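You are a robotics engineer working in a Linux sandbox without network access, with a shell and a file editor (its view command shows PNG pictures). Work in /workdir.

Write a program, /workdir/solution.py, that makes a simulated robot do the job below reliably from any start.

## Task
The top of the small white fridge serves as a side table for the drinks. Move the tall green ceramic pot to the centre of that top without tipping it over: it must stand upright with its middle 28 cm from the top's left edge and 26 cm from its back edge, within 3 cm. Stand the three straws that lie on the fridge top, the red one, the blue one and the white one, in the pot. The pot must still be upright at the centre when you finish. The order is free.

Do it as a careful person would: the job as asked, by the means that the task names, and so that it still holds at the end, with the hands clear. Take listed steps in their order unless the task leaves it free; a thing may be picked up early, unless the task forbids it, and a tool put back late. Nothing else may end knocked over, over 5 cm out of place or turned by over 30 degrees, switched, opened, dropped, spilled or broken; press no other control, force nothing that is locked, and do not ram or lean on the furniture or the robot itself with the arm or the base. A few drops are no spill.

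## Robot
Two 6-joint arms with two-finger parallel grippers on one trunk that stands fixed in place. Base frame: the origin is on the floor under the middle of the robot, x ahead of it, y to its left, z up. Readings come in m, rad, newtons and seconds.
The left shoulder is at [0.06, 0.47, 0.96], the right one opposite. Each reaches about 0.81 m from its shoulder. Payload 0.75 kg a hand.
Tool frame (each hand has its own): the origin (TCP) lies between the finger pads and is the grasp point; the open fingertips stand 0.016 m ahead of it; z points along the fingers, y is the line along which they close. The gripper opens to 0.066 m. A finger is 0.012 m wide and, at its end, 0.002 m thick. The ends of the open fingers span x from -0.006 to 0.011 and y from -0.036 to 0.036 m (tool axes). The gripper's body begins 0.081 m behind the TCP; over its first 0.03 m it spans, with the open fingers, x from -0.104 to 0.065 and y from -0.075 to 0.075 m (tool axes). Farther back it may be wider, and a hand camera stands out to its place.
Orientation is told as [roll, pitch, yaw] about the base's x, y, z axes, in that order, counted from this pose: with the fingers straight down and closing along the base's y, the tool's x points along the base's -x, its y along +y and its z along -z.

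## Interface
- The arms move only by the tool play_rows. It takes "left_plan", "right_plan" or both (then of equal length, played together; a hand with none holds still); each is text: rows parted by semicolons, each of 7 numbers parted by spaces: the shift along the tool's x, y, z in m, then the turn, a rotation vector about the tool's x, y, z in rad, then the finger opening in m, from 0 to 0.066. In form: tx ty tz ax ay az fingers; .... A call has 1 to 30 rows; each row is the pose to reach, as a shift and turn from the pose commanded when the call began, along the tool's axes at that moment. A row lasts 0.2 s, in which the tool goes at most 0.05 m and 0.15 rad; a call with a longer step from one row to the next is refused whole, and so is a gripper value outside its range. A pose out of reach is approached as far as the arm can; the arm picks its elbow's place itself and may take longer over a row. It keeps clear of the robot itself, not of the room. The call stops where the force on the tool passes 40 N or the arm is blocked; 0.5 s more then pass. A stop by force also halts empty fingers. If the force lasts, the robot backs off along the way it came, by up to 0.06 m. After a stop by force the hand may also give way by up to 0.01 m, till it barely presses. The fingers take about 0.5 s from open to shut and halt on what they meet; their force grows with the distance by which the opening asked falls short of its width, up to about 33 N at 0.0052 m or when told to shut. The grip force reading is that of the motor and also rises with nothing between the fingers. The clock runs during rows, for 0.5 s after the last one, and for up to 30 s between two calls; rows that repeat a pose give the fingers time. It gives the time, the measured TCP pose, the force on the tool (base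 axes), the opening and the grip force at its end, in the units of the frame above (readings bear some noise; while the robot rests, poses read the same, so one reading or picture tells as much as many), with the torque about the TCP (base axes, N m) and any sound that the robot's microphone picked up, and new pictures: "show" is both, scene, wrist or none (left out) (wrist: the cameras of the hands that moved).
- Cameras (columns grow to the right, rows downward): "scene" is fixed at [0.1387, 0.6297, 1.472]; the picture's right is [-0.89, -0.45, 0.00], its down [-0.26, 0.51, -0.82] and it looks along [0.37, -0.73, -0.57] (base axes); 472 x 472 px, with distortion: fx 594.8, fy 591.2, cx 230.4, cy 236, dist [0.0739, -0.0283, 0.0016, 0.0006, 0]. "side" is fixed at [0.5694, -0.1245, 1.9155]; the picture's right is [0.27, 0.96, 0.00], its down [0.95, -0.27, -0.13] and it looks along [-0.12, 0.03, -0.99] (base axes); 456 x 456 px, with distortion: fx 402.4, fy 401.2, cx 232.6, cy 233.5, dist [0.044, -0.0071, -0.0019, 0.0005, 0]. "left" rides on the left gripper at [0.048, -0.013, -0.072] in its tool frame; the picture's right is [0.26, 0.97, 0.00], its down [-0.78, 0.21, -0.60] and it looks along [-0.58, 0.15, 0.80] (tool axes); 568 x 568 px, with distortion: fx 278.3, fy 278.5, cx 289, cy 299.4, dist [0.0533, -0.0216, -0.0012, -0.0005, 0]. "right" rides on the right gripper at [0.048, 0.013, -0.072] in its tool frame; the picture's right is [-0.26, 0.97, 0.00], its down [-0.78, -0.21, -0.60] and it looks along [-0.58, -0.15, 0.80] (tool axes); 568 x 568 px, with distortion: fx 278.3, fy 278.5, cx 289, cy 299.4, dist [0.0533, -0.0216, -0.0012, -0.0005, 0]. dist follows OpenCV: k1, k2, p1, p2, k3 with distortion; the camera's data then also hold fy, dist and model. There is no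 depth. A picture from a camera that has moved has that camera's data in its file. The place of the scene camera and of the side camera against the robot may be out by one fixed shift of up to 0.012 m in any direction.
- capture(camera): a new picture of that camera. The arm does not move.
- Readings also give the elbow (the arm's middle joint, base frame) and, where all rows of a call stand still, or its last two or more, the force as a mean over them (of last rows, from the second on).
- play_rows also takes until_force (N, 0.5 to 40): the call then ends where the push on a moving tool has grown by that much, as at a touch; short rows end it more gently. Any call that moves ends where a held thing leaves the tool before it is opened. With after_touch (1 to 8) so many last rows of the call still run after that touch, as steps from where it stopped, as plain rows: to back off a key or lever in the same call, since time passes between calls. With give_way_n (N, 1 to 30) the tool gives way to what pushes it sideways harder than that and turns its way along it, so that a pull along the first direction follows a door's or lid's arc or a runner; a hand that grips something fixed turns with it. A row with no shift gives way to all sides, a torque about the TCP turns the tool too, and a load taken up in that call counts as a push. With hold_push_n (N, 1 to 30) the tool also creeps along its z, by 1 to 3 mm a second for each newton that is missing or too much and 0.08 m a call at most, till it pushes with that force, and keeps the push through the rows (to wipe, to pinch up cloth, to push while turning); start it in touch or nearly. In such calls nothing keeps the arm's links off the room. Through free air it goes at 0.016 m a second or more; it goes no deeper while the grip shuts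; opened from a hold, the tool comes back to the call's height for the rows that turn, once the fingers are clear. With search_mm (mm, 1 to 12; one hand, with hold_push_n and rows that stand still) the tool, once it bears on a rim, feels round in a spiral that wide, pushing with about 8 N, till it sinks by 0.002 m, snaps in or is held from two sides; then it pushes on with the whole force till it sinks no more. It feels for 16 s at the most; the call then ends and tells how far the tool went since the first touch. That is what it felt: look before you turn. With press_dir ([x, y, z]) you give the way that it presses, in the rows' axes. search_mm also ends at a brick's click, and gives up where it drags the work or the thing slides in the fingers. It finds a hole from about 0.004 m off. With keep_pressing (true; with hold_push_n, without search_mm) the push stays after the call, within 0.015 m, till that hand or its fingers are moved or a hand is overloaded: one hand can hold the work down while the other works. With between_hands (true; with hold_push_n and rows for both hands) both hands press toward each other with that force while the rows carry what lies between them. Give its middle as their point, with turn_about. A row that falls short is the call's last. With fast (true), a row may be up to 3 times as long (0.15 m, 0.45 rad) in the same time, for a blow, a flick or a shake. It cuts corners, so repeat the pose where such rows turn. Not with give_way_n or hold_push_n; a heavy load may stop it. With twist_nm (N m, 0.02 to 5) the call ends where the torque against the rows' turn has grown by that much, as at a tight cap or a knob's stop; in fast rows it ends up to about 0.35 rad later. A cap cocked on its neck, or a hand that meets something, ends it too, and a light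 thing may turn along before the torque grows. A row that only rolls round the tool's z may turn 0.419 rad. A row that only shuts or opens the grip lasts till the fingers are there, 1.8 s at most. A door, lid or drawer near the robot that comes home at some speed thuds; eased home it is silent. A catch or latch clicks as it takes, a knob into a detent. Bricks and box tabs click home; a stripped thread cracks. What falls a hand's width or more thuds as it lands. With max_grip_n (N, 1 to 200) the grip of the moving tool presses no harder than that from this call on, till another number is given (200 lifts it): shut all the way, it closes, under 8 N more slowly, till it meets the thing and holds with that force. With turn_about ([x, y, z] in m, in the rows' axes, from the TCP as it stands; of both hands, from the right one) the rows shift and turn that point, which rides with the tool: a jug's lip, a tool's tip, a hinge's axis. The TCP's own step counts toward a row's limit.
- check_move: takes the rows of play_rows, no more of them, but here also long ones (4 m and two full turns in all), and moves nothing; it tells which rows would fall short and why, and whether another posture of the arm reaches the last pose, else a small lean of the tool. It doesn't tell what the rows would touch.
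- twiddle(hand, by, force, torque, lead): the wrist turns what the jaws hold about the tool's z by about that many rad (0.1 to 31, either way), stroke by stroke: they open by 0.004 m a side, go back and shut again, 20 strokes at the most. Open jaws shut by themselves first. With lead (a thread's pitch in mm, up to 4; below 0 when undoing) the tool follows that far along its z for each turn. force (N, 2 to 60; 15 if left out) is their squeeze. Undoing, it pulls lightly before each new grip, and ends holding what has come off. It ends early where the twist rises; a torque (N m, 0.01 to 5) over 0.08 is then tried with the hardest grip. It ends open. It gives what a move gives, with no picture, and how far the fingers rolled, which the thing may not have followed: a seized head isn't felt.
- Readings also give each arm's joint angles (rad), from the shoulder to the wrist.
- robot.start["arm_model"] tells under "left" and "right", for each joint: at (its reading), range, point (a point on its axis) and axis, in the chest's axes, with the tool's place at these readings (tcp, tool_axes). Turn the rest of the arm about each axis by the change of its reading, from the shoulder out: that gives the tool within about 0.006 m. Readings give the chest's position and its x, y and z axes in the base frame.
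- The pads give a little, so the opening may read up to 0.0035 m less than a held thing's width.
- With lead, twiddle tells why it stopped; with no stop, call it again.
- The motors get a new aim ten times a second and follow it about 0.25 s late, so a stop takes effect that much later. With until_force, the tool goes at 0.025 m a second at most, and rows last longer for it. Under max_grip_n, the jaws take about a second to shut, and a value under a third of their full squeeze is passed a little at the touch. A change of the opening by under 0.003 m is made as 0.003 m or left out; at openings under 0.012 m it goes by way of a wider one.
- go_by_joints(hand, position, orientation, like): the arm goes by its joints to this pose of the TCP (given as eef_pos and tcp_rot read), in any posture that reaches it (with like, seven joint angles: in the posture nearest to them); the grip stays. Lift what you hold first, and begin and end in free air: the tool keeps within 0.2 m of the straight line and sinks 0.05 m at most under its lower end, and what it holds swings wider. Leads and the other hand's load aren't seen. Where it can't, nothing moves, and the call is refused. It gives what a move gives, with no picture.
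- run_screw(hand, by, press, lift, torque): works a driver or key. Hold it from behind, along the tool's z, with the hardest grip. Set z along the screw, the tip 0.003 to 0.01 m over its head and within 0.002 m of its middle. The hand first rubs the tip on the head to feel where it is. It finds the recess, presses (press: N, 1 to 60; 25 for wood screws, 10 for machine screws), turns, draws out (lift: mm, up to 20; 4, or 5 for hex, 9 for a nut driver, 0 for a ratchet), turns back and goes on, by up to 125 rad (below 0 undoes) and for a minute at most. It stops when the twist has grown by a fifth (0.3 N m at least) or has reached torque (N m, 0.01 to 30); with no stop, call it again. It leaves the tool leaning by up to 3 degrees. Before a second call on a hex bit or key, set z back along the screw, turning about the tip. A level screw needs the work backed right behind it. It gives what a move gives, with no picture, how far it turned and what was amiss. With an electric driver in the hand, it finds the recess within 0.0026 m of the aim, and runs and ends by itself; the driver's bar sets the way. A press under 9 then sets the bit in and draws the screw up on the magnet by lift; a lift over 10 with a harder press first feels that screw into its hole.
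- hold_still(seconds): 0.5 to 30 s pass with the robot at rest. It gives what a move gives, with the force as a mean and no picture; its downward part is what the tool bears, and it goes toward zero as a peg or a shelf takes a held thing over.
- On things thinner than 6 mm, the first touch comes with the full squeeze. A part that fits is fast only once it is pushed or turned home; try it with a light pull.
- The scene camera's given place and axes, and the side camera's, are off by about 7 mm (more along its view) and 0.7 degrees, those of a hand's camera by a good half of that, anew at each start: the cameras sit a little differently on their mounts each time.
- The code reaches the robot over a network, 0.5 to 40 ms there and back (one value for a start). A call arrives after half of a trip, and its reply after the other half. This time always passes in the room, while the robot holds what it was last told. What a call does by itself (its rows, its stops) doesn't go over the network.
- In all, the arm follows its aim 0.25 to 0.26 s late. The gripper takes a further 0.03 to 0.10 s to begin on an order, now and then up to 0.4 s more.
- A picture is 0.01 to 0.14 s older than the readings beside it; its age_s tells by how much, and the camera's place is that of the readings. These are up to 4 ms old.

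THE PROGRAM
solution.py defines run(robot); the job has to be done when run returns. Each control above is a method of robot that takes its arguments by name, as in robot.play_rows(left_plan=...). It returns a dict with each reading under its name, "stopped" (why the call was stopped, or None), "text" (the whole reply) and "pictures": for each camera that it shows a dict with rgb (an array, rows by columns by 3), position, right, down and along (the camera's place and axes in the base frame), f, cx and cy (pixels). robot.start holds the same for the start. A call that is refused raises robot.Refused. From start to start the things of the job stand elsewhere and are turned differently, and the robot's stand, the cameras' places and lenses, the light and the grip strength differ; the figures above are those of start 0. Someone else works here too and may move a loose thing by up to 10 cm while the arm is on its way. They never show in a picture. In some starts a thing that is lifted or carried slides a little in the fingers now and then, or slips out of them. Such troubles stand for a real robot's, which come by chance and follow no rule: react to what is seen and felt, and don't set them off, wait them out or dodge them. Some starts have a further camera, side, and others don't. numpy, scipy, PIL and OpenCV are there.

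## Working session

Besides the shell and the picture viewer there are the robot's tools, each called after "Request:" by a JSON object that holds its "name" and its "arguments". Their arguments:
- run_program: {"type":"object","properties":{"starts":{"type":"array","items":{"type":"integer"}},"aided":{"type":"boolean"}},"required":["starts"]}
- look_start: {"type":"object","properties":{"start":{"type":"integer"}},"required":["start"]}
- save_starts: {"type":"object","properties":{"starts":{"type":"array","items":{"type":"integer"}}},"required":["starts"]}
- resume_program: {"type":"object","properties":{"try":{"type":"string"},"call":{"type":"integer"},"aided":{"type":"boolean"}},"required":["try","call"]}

Start 0 reads:
t: 0.0
left_eef_pos: [0.2823, 0.0694, 1.0799]
left_tcp_rot: [0.011, 0.005, -0.002]
left_force: [-0.6, 1.1, -0.8]
left_moment: [-0.09, -0.02, -0.01]
left_grip_width: 0.0659
left_grasp_force: 0.0
left_joint angles: [1.065, 0.382, 0.0, 0.976, 0.0, 1.798, 1.063]
left_elbow: [0.141, 0.324, 1.2159]
right_eef_pos: [0.3316, -0.2556, 1.1176]
right_tcp_rot: [-0.007, 0.007, 0.002]
right_force: [0.0, -0.4, 1.1]
right_moment: [-0.02, 0.02, 0.05]
right_grip_width: 0.0659
right_grasp_force: 0.1
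right_joint angles: [0.668, -0.021, 0.0, 1.403, 0.0, 1.77, 0.667]
right_elbow: [0.102, -0.437, 1.261]
chest position: [0.0, -0.0001, 0.9601]
chest axes: [[1.0, -0.0002, 0.0], [0.0002, 1.0, 0.0], [0.0, 0.0, 1.0]]
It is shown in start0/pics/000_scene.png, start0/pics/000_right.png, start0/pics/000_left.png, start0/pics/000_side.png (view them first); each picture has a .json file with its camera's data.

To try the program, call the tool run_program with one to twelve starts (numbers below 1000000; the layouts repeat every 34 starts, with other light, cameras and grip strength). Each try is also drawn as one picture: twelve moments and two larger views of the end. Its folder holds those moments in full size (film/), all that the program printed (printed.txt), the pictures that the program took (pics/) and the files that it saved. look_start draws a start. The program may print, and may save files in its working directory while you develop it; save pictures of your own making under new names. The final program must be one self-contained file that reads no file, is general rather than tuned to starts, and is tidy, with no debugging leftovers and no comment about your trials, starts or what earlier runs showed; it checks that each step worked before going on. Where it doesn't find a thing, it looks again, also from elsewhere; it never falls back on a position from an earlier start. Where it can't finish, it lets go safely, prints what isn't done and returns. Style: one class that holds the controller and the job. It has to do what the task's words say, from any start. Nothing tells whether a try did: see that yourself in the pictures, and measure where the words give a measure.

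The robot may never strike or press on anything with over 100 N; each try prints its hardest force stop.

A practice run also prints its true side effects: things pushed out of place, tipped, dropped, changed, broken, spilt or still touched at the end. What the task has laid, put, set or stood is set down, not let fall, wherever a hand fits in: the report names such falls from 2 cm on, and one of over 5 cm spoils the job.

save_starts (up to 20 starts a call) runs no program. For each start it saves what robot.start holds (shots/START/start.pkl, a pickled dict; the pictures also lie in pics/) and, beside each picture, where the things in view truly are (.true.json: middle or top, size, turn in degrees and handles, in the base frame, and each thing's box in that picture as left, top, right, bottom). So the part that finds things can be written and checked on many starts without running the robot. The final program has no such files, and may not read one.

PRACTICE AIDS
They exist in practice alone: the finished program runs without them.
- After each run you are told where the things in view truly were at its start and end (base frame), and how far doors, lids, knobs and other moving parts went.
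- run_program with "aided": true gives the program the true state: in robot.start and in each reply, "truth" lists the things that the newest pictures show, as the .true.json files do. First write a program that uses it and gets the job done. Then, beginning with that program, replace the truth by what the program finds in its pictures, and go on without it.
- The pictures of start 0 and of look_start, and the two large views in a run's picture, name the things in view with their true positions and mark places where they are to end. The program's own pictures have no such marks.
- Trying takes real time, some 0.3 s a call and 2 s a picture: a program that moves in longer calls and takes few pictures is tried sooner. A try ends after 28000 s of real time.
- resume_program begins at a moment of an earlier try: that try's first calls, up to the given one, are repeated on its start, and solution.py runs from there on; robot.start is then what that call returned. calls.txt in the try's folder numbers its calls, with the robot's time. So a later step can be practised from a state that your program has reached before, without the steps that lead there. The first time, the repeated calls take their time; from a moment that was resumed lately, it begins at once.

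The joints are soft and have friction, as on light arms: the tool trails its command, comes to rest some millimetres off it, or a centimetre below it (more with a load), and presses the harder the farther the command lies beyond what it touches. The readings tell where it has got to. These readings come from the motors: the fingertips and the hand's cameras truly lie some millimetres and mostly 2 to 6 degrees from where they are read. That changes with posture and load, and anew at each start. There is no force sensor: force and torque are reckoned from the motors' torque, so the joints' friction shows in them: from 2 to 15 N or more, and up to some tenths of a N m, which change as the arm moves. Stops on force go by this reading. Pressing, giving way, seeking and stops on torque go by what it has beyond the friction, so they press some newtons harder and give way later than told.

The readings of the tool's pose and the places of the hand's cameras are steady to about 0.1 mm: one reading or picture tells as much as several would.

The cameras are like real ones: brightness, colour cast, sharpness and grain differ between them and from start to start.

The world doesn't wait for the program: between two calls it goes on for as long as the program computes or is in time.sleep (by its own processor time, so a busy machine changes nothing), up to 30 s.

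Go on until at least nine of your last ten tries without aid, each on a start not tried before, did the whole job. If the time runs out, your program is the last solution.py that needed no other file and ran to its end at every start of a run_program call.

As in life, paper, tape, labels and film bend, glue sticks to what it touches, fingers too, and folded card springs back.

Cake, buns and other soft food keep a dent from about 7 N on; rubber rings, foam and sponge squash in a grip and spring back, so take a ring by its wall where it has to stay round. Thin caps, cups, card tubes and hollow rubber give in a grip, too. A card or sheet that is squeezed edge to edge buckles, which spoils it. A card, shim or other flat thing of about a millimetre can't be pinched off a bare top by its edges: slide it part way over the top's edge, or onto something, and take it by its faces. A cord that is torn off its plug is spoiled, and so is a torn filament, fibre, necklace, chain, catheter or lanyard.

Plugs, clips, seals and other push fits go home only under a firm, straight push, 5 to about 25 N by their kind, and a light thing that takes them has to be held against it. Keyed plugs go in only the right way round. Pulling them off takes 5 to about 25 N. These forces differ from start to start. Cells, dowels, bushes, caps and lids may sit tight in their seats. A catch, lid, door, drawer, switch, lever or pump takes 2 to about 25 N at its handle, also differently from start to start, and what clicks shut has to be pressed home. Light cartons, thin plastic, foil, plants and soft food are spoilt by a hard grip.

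```bash
cd /workdir; ls -laR . | head -50; for f in start0/pics/*.json; do echo $f; cat $f; echo; done; nproc; python3 -c "import cv2, scipy, numpy; print(cv2.__version__, scipy.__version__, numpy.__version__)"
```

```text
.:
total 16
drwxr-xr-x  4 agent agent 4096 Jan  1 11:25 .
drwxr-xr-x 22 root  root  4096 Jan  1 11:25 ..
drwxr-xr-x  2 agent agent 4096 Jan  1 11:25 pics
drwxr-xr-x  3 agent agent 4096 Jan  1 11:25 start0

./pics:
total 8
drwxr-xr-x 2 agent agent 4096 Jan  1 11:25 .
drwxr-xr-x 4 agent agent 4096 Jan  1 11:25 ..

./start0:
total 12
drwxr-xr-x 3 agent agent 4096 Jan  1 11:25 .
drwxr-xr-x 4 agent agent 4096 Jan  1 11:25 ..
drwxr-xr-x 2 agent agent 4096 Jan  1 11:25 pics

./start0/pics:
total 1232
drwxr-xr-x 2 agent agent   4096 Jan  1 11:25 .
drwxr-xr-x 3 agent agent   4096 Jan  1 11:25 ..
-rw-r--r-- 1 agent agent    275 Jan  1  1970 000_left.json
-rw-r--r-- 1 agent agent 339218 Jan  1  1970 000_left.png
-rw-r--r-- 1 agent agent    276 Jan  1  1970 000_right.json
-rw-r--r-- 1 agent agent 318839 Jan  1  1970 000_right.png
-rw-r--r-- 1 agent agent    274 Jan  1  1970 000_scene.json
-rw-r--r-- 1 agent agent 307414 Jan  1  1970 000_scene.png
-rw-r--r-- 1 agent agent    275 Jan  1  1970 000_side.json
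-rw-r--r-- 1 agent agent 263058 Jan  1  1970 000_side.png
start0/pics/000_left.json
{"position": [0.2348, 0.0557, 1.1532], "right": [-0.2558, 0.9667, 0.012], "down": [0.779, 0.1988, 0.5946], "along": [0.5725, 0.1614, -0.8039], "f": 278.3, "cx": 289.0, "cy": 299.4, "fy": 278.5, "dist": [0.0533, -0.0216, -0.0012, -0.0005, 0], "model": "radial", "age_s": 0.05}
start0/pics/000_right.json
{"position": [0.2841, -0.2428, 1.1898], "right": [0.2541, 0.9672, -0.008], "down": [0.7801, -0.2, 0.5928], "along": [0.5718, -0.1568, -0.8054], "f": 278.3, "cx": 289.0, "cy": 299.4, "fy": 278.5, "dist": [0.0533, -0.0216, -0.0012, -0.0005, 0], "model": "radial", "age_s": 0.03}
start0/pics/000_scene.json
{"position": [0.1387, 0.6297, 1.472], "right": [-0.8923, -0.4515, 0.0], "down": [-0.2584, 0.5107, -0.82], "along": [0.3702, -0.7316, -0.5724], "f": 594.8, "cx": 230.4, "cy": 236.0, "fy": 591.2, "dist": [0.0739, -0.0283, 0.0016, 0.0006, 0], "model": "radial", "age_s": 0.035}
start0/pics/000_side.json
{"position": [0.5694, -0.1245, 1.9155], "right": [0.2705, 0.9627, 0.0], "down": [0.955, -0.2683, -0.1267], "along": [-0.1219, 0.0343, -0.9919], "f": 402.4, "cx": 232.6, "cy": 233.5, "fy": 401.2, "dist": [0.044, -0.0071, -0.0019, 0.0005, 0], "model": "radial", "age_s": 0.037}
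2
4.12.0 1.16.1 2.3.5
```

View /workdir/start0/pics/000_scene.png

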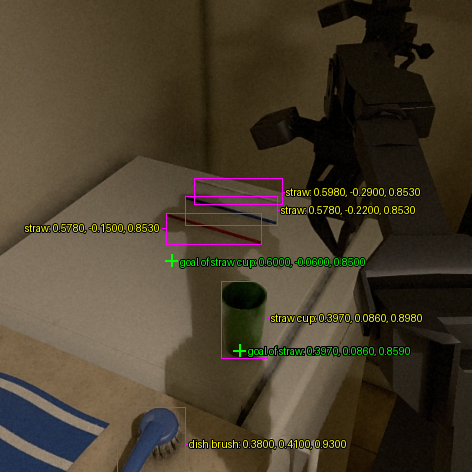

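View /workdir/start0/pics/000_right.png

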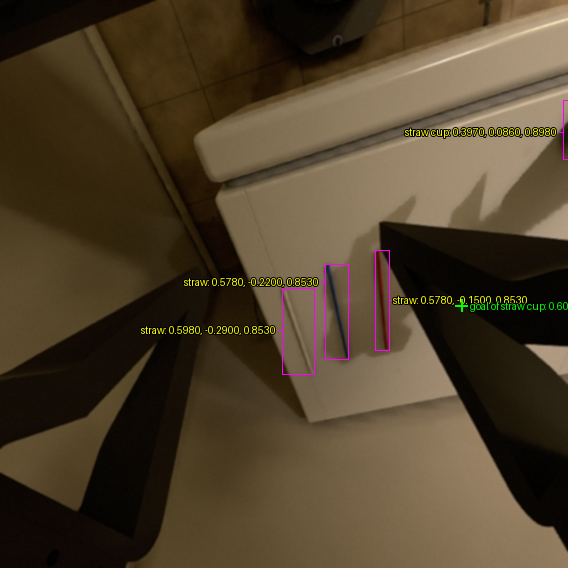

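View /workdir/start0/pics/000_left.png

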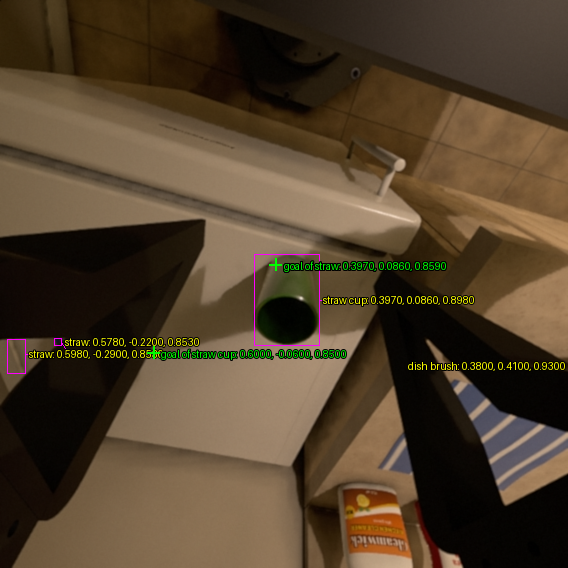

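View /workdir/start0/pics/000_side.png

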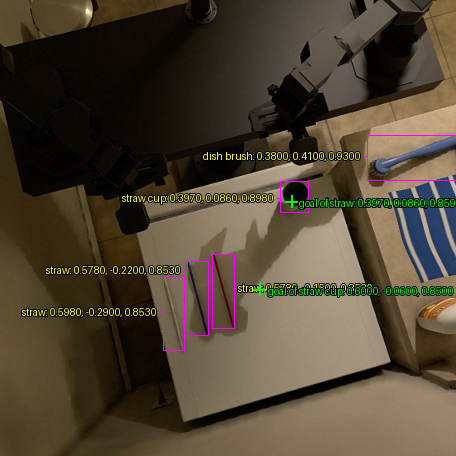

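Request:
{"name": "save_starts", "arguments": {"starts": [0,1,2,3,4,5,6,7,8,9,10,11,12,13,14,15,16,17,18,19]}}

```text
shots/0: start.pkl, pics/000_scene.true.json, pics/000_right.true.json, pics/000_left.true.json, pics/000_side.true.json
shots/1: start.pkl, pics/000_scene.true.json, pics/000_right.true.json, pics/000_left.true.json, pics/000_side.true.json
shots/2: start.pkl, pics/000_scene.true.json, pics/000_right.true.json, pics/000_left.true.json, pics/000_side.true.json
shots/3: start.pkl, pics/000_scene.true.json, pics/000_right.true.json, pics/000_left.true.json, pics/000_side.true.json
shots/4: start.pkl, pics/000_scene.true.json, pics/000_right.true.json, pics/000_left.true.json, pics/000_side.true.json
shots/5: start.pkl, pics/000_scene.true.json, pics/000_right.true.json, pics/000_left.true.json, pics/000_side.true.json
shots/6: start.pkl, pics/000_scene.true.json, pics/000_right.true.json, pics/000_left.true.json, pics/000_side.true.json
shots/7: start.pkl, pics/000_scene.true.json, pics/000_right.true.json, pics/000_left.true.json, pics/000_side.true.json
shots/8: start.pkl, pics/000_scene.true.json, pics/000_right.true.json, pics/000_left.true.json, pics/000_side.true.json
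shots/9: start.pkl, pics/000_scene.true.json, pics/000_right.true.json, pics/000_left.true.json, pics/000_side.true.json
shots/10: start.pkl, pics/000_scene.true.json, pics/000_right.true.json, pics/000_left.true.json, pics/000_side.true.json
shots/11: start.pkl, pics/000_scene.true.json, pics/000_right.true.json, pics/000_left.true.json, pics/000_side.true.json
shots/12: start.pkl, pics/000_scene.true.json, pics/000_right.true.json, pics/000_left.true.json, pics/000_side.true.json
shots/13: start.pkl, pics/000_scene.true.json, pics/000_right.true.json, pics/000_left.true.json, pics/000_side.true.json
shots/14: start.pkl, pics/000_scene.true.json, pics/000_right.true.json, pics/000_left.true.json, pics/000_side.true.json
shots/15: start.pkl, pics/000_scene.true.json, pics/000_right.true.json, pics/000_left.true.json, pics/000_side.true.json
shots/16: start.pkl, pics/000_scene.true.json, pics/000_right.true.json, pics/000_left.true.json, pics/000_side.true.json
shots/17: start.pkl, pics/000_scene.true.json, pics/000_right.true.json, pics/000_left.true.json, pics/000_side.true.json
shots/18: start.pkl, pics/000_scene.true.json, pics/000_right.true.json, pics/000_left.true.json, pics/000_side.true.json
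shots/19: start.pkl, pics/000_scene.true.json, pics/000_right.true.json, pics/000_left.true.json, pics/000_side.true.json
```

```bash
cd /workdir; ls shots/0 shots/0/pics; cat shots/0/pics/000_side.true.json; echo; python3 -c "
import pickle,numpy as np
s=pickle.load(open('shots/0/start.pkl','rb'))
for k,v in s.items():
    if k=='pictures':
        for c,p in v.items(): print(c,{a:(b if a!='rgb' else b.shape) for a,b in p.items()})
    else: print(k,':',v)
"
```

```text
shots/0:
pics
start.pkl

shots/0/pics:
000_left.json
000_left.png
000_left.true.json
000_right.json
000_right.png
000_right.true.json
000_scene.json
000_scene.png
000_scene.true.json
000_side.json
000_side.png
000_side.true.json
{"time_s": 0.0, "things": [{"name": "straw cup", "centre": [0.397, 0.086, 0.898], "size": [0.064, 0.062, 0.095], "yaw": -170.0, "tilt": 0, "foot_top_z": [0.85, 0.945], "box": [280, 181, 308, 212]}, {"name": "fridge top", "top": [0.6, -0.06, 0.85], "size": [0.53, 0.5], "yaw": -90.0}, {"name": "straw", "centre": [0.578, -0.15, 0.853], "size": [0.006, 0.006, 0.197], "yaw": -90.0, "tilt": 90, "foot_top_z": [0.85, 0.856], "box": [212, 254, 234, 328]}, {"name": "straw cup", "top": [0.397, 0.086, 0.859], "size": [0.038, 0.038], "yaw": -170.0}, {"name": "straw", "centre": [0.578, -0.22, 0.853], "size": [0.006, 0.006, 0.197], "yaw": -90.0, "tilt": 90, "foot_top_z": [0.85, 0.856], "box": [187, 261, 208, 335]}, {"name": "straw", "centre": [0.598, -0.29, 0.853], "size": [0.006, 0.006, 0.197], "yaw": -90.0, "tilt": 90, "foot_top_z": [0.85, 0.856], "box": [163, 276, 184, 350]}, {"name": "dish brush", "centre": [0.38, 0.41, 0.93], "size": [0.25, 0.05, 0.039], "yaw": -85.0, "tilt": 0, "foot_top_z": [0.91, 0.949], "handles": [[0.374, 0.475, 0.923]], "box": [367, 135, 462, 180]}]}
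stopped : None
text : t: 0.0
left_eef_pos: [0.2823, 0.0694, 1.0799]
left_tcp_rot: [0.011, 0.005, -0.002]
left_force: [-0.6, 1.1, -0.8]
left_moment: [-0.09, -0.02, -0.01]
left_grip_width: 0.0659
left_grasp_force: 0.0
left_joint angles: [1.065, 0.382, 0.0, 0.976, 0.0, 1.798, 1.063]
left_elbow: [0.141, 0.324, 1.2159]
right_eef_pos: [0.3316, -0.2556, 1.1176]
right_tcp_rot: [-0.007, 0.007, 0.002]
right_force: [0.0, -0.4, 1.1]
right_moment: [-0.02, 0.02, 0.05]
right_grip_width: 0.0659
right_grasp_force: 0.1
right_joint angles: [0.668, -0.021, 0.0, 1.403, 0.0, 1.77, 0.667]
right_elbow: [0.102, -0.437, 1.261]
chest position: [0.0, -0.0001, 0.9601]
chest axes: [[1.0, -0.0002, 0.0], [0.0002, 1.0, 0.0], [0.0, 0.0, 1.0]]
t : 0.0
left_eef_pos : [0.2823, 0.0694, 1.0799]
left_tcp_rot : [0.011, 0.005, -0.002]
left_force : [-0.6, 1.1, -0.8]
left_moment : [-0.09, -0.02, -0.01]
left_grip_width : 0.0659
left_grasp_force : 0.0
left_joint angles : [1.065, 0.382, 0.0, 0.976, 0.0, 1.798, 1.063]
left_elbow : [0.141, 0.324, 1.2159]
right_eef_pos : [0.3316, -0.2556, 1.1176]
right_tcp_rot : [-0.007, 0.007, 0.002]
right_force : [0.0, -0.4, 1.1]
right_moment : [-0.02, 0.02, 0.05]
right_grip_width : 0.0659
right_grasp_force : 0.1
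right_joint angles : [0.668, -0.021, 0.0, 1.403, 0.0, 1.77, 0.667]
right_elbow : [0.102, -0.437, 1.261]
chest position : [0.0, -0.0001, 0.9601]
chest axes : [[1.0, -0.0002, 0.0], [0.0002, 1.0, 0.0], [0.0, 0.0, 1.0]]
scene {'position': array([0.1387, 0.6297, 1.472 ]), 'right': array([-0.8923, -0.4515,  0.    ]), 'down': array([-0.2584,  0.5107, -0.82  ]), 'along': array([ 0.3702, -0.7316, -0.5724]), 'f': 594.8, 'cx': 230.4, 'cy': 236.0, 'fy': 591.2, 'dist': array([ 0.0739, -0.0283,  0.0016,  0.0006,  0.    ]), 'model': 'radial', 'age_s': 0.035, 'rgb': (472, 472, 3)}
right {'position': array([ 0.2841, -0.2428,  1.1898]), 'right': array([ 0.2541,  0.9672, -0.008 ]), 'down': array([ 0.7801, -0.2   ,  0.5928]), 'along': array([ 0.5718, -0.1568, -0.8054]), 'f': 278.3, 'cx': 289.0, 'cy': 299.4, 'fy': 278.5, 'dist': array([ 0.0533, -0.0216, -0.0012, -0.0005,  0.    ]), 'model': 'radial', 'age_s': 0.03, 'rgb': (568, 568, 3)}
left {'position': array([0.2348, 0.0557, 1.1532]), 'right': array([-0.2558,  0.9667,  0.012 ]), 'down': array([0.779 , 0.1988, 0.5946]), 'along': array([ 0.5725,  0.1614, -0.8039]), 'f': 278.3, 'cx': 289.0, 'cy': 299.4, 'fy': 278.5, 'dist': array([ 0.0533, -0.0216, -0.0012, -0.0005,  0.    ]), 'model': 'radial', 'age_s': 0.05, 'rgb': (568, 568, 3)}
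side {'position': array([ 0.5694, -0.1245,  1.9155]), 'right': array([0.2705, 0.9627, 0.    ]), 'down': array([ 0.955 , -0.2683, -0.1267]), 'along': array([-0.1219,  0.0343, -0.9919]), 'f': 402.4, 'cx': 232.6, 'cy': 233.5, 'fy': 401.2, 'dist': array([ 0.044 , -0.0071, -0.0019,  0.0005,  0.    ]), 'model': 'radial', 'age_s': 0.037, 'rgb': (456, 456, 3)}
arm_model : {'left': {'at': [1.0643, 0.38223, 0.0, 0.97477, 0.00052, 1.79717, 1.06291], 'range': [[-3.05433, 3.05433], [-1.81514, 1.22173], [0.0, 0.0], [0.03491, 3.10669], [-3.05433, 3.05433], [-1.8326, 2.19911], [-3.05433, 3.05433]], 'point': [[0.06, 0.47, -0.048], [0.06, 0.47, 0.0], [0.06, 0.47, 0.0], [0.1411, 0.3238, 0.2561], [0.2359, 0.1529, 0.2986], [0.2833, 0.0675, 0.3198], [0.2826, 0.0686, 0.215]], 'axis': [[0.0, 0.0, -1.0], [0.8745, 0.4851, 0.0], [0.0, 0.0, 0.0], [0.8745, 0.4851, 0.0], [-0.474, 0.8546, -0.2121], [0.8745, 0.485, -0.0005], [0.0065, -0.0107, 0.9999]], 'slides': [False, False, False, False, False, False, False], 'tcp': [0.2821, 0.0696, 0.12], 'tool_axes': [[-1.0, 0.0007, 0.0057], [0.0008, 0.9999, 0.0107], [-0.0057, 0.0107, -0.9999]]}, 'right': {'at': [0.66864, -0.02077, 0.0, 1.40377, -0.00035, 1.76907, 0.66672], 'range': [[-3.05433, 3.05433], [-1.81514, 1.22173], [0.0, 0.0], [0.03491, 3.10669], [-3.05433, 3.05433], [-1.8326, 2.19911], [-3.05433, 3.05433]], 'point': [[0.06, -0.47, -0.0481], [0.06, -0.47, 0.0], [0.06, -0.47, 0.0], [0.1018, -0.437, 0.3012], [0.256, -0.3152, 0.3385], [0.3331, -0.2542, 0.3572], [0.3322, -0.2549, 0.2524]], 'axis': [[0.0, 0.0, 1.0], [-0.6199, 0.7846, 0.0], [0.0, 0.0, 0.0], [-0.6199, 0.7846, 0.0], [0.7708, 0.609, 0.1867], [-0.6199, 0.7847, -0.0003], [-0.008, -0.0067, -0.9999]], 'slides': [False, False, False, False, False, False, False], 'tcp': [0.3316, -0.2556, 0.1575], 'tool_axes':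 [[-1.0, -0.0011, 0.0072], [-0.0012, 1.0, -0.0067], [-0.0072, -0.0067, -1.0]]}}
```

Request:
{"name": "save_starts", "arguments": {"starts": [20,21,22,23,24,25,26,27,28,29,30,31,32,33,34,35,36,37,38,39]}}

```text
shots/20: start.pkl, pics/000_scene.true.json, pics/000_right.true.json, pics/000_left.true.json, pics/000_side.true.json
shots/21: start.pkl, pics/000_scene.true.json, pics/000_right.true.json, pics/000_left.true.json, pics/000_side.true.json
shots/22: start.pkl, pics/000_scene.true.json, pics/000_right.true.json, pics/000_left.true.json, pics/000_side.true.json
shots/23: start.pkl, pics/000_scene.true.json, pics/000_right.true.json, pics/000_left.true.json, pics/000_side.true.json
shots/24: start.pkl, pics/000_scene.true.json, pics/000_right.true.json, pics/000_left.true.json, pics/000_side.true.json
shots/25: start.pkl, pics/000_scene.true.json, pics/000_right.true.json, pics/000_left.true.json, pics/000_side.true.json
shots/26: start.pkl, pics/000_scene.true.json, pics/000_right.true.json, pics/000_left.true.json, pics/000_side.true.json
shots/27: start.pkl, pics/000_scene.true.json, pics/000_right.true.json, pics/000_left.true.json, pics/000_side.true.json
shots/28: start.pkl, pics/000_scene.true.json, pics/000_right.true.json, pics/000_left.true.json, pics/000_side.true.json
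shots/29: start.pkl, pics/000_scene.true.json, pics/000_right.true.json, pics/000_left.true.json, pics/000_side.true.json
shots/30: start.pkl, pics/000_scene.true.json, pics/000_right.true.json, pics/000_left.true.json, pics/000_side.true.json
shots/31: start.pkl, pics/000_scene.true.json, pics/000_right.true.json, pics/000_left.true.json, pics/000_side.true.json
shots/32: start.pkl, pics/000_scene.true.json, pics/000_right.true.json, pics/000_left.true.json, pics/000_side.true.json
shots/33: start.pkl, pics/000_scene.true.json, pics/000_right.true.json, pics/000_left.true.json, pics/000_side.true.json
shots/34: start.pkl, pics/000_scene.true.json, pics/000_right.true.json, pics/000_left.true.json, pics/000_side.true.json
shots/35: start.pkl, pics/000_scene.true.json, pics/000_right.true.json, pics/000_left.true.json, pics/000_side.true.json
shots/36: start.pkl, pics/000_scene.true.json, pics/000_right.true.json, pics/000_left.true.json, pics/000_side.true.json
shots/37: start.pkl, pics/000_scene.true.json, pics/000_right.true.json, pics/000_left.true.json, pics/000_side.true.json
shots/38: start.pkl, pics/000_scene.true.json, pics/000_right.true.json, pics/000_left.true.json, pics/000_side.true.json
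shots/39: start.pkl, pics/000_scene.true.json, pics/000_right.true.json, pics/000_left.true.json, pics/000_side.true.json
```

```bash
cd /workdir; mkdir -p dev; cat > dev/summ.py <<'E'
import pickle,numpy as np,json,glob,os
for i in range(40):
    if not os.path.exists(f'shots/{i}/start.pkl'): continue
    s=pickle.load(open(f'shots/{i}/start.pkl','rb'))
    th={}
    for f in glob.glob(f'shots/{i}/pics/*.true.json'):
        for t in json.load(open(f))['things']:
            th[(t['name'],tuple(t.get('centre',t.get('top'))))]=t
    print(i,list(s['pictures']),'L',s['left_eef_pos'],'R',s['right_eef_pos'], 'chest', s['chest position'], 'scene', s['pictures']['scene']['position'])
    for k,t in sorted(th.items()):
        print('    ',t['name'],t.get('centre',t.get('top')),t['size'],t['yaw'])
E
python3 dev/summ.py
```

```text
0 ['scene', 'right', 'left', 'side'] L [0.2823, 0.0694, 1.0799] R [0.3316, -0.2556, 1.1176] chest [0.0, -0.0001, 0.9601] scene [0.1387 0.6297 1.472 ]
     dish brush [0.38, 0.41, 0.93] [0.25, 0.05, 0.039] -85.0
     fridge top [0.6, -0.06, 0.85] [0.53, 0.5] -90.0
     straw [0.578, -0.22, 0.853] [0.006, 0.006, 0.197] -90.0
     straw [0.578, -0.15, 0.853] [0.006, 0.006, 0.197] -90.0
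     straw [0.598, -0.29, 0.853] [0.006, 0.006, 0.197] -90.0
     straw cup [0.397, 0.086, 0.859] [0.038, 0.038] -170.0
     straw cup [0.397, 0.086, 0.898] [0.064, 0.062, 0.095] -170.0
1 ['scene', 'right', 'left', 'side'] L [0.2838, 0.0573, 1.0442] R [0.2786, -0.2185, 1.1324] chest [-0.0, 0.0, 0.9599] scene [0.2533 0.5588 1.6117]
     dish brush [0.38, 0.41, 0.93] [0.25, 0.05, 0.039] -85.0
     fridge top [0.6, -0.06, 0.85] [0.53, 0.5] -90.0
     straw [0.578, -0.22, 0.853] [0.006, 0.006, 0.197] -90.0
     straw [0.578, -0.15, 0.853] [0.006, 0.006, 0.197] -90.0
     straw [0.598, -0.29, 0.853] [0.006, 0.006, 0.197] -90.0
     straw cup [0.411, -0.057, 0.859] [0.038, 0.038] 155.0
     straw cup [0.411, -0.057, 0.898] [0.064, 0.062, 0.095] 155.0
2 ['scene', 'right', 'left', 'side'] L [0.3731, 0.6575, 1.0685] R [0.2788, -0.2184, 1.1414] chest [-0.0001, -0.0, 0.9599] scene [ 0.5648 -0.431   1.8504]
     dish brush [0.38, 0.41, 0.93] [0.25, 0.05, 0.039] -85.0Traceback (most recent call last):
  File "/workdir/dev/summ.py", line 11, in <module>
    print('    ',t['name'],t.get('centre',t.get('top')),t['size'],t['yaw'])
                                                        ~^^^^^^^^
KeyError: 'size'
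```

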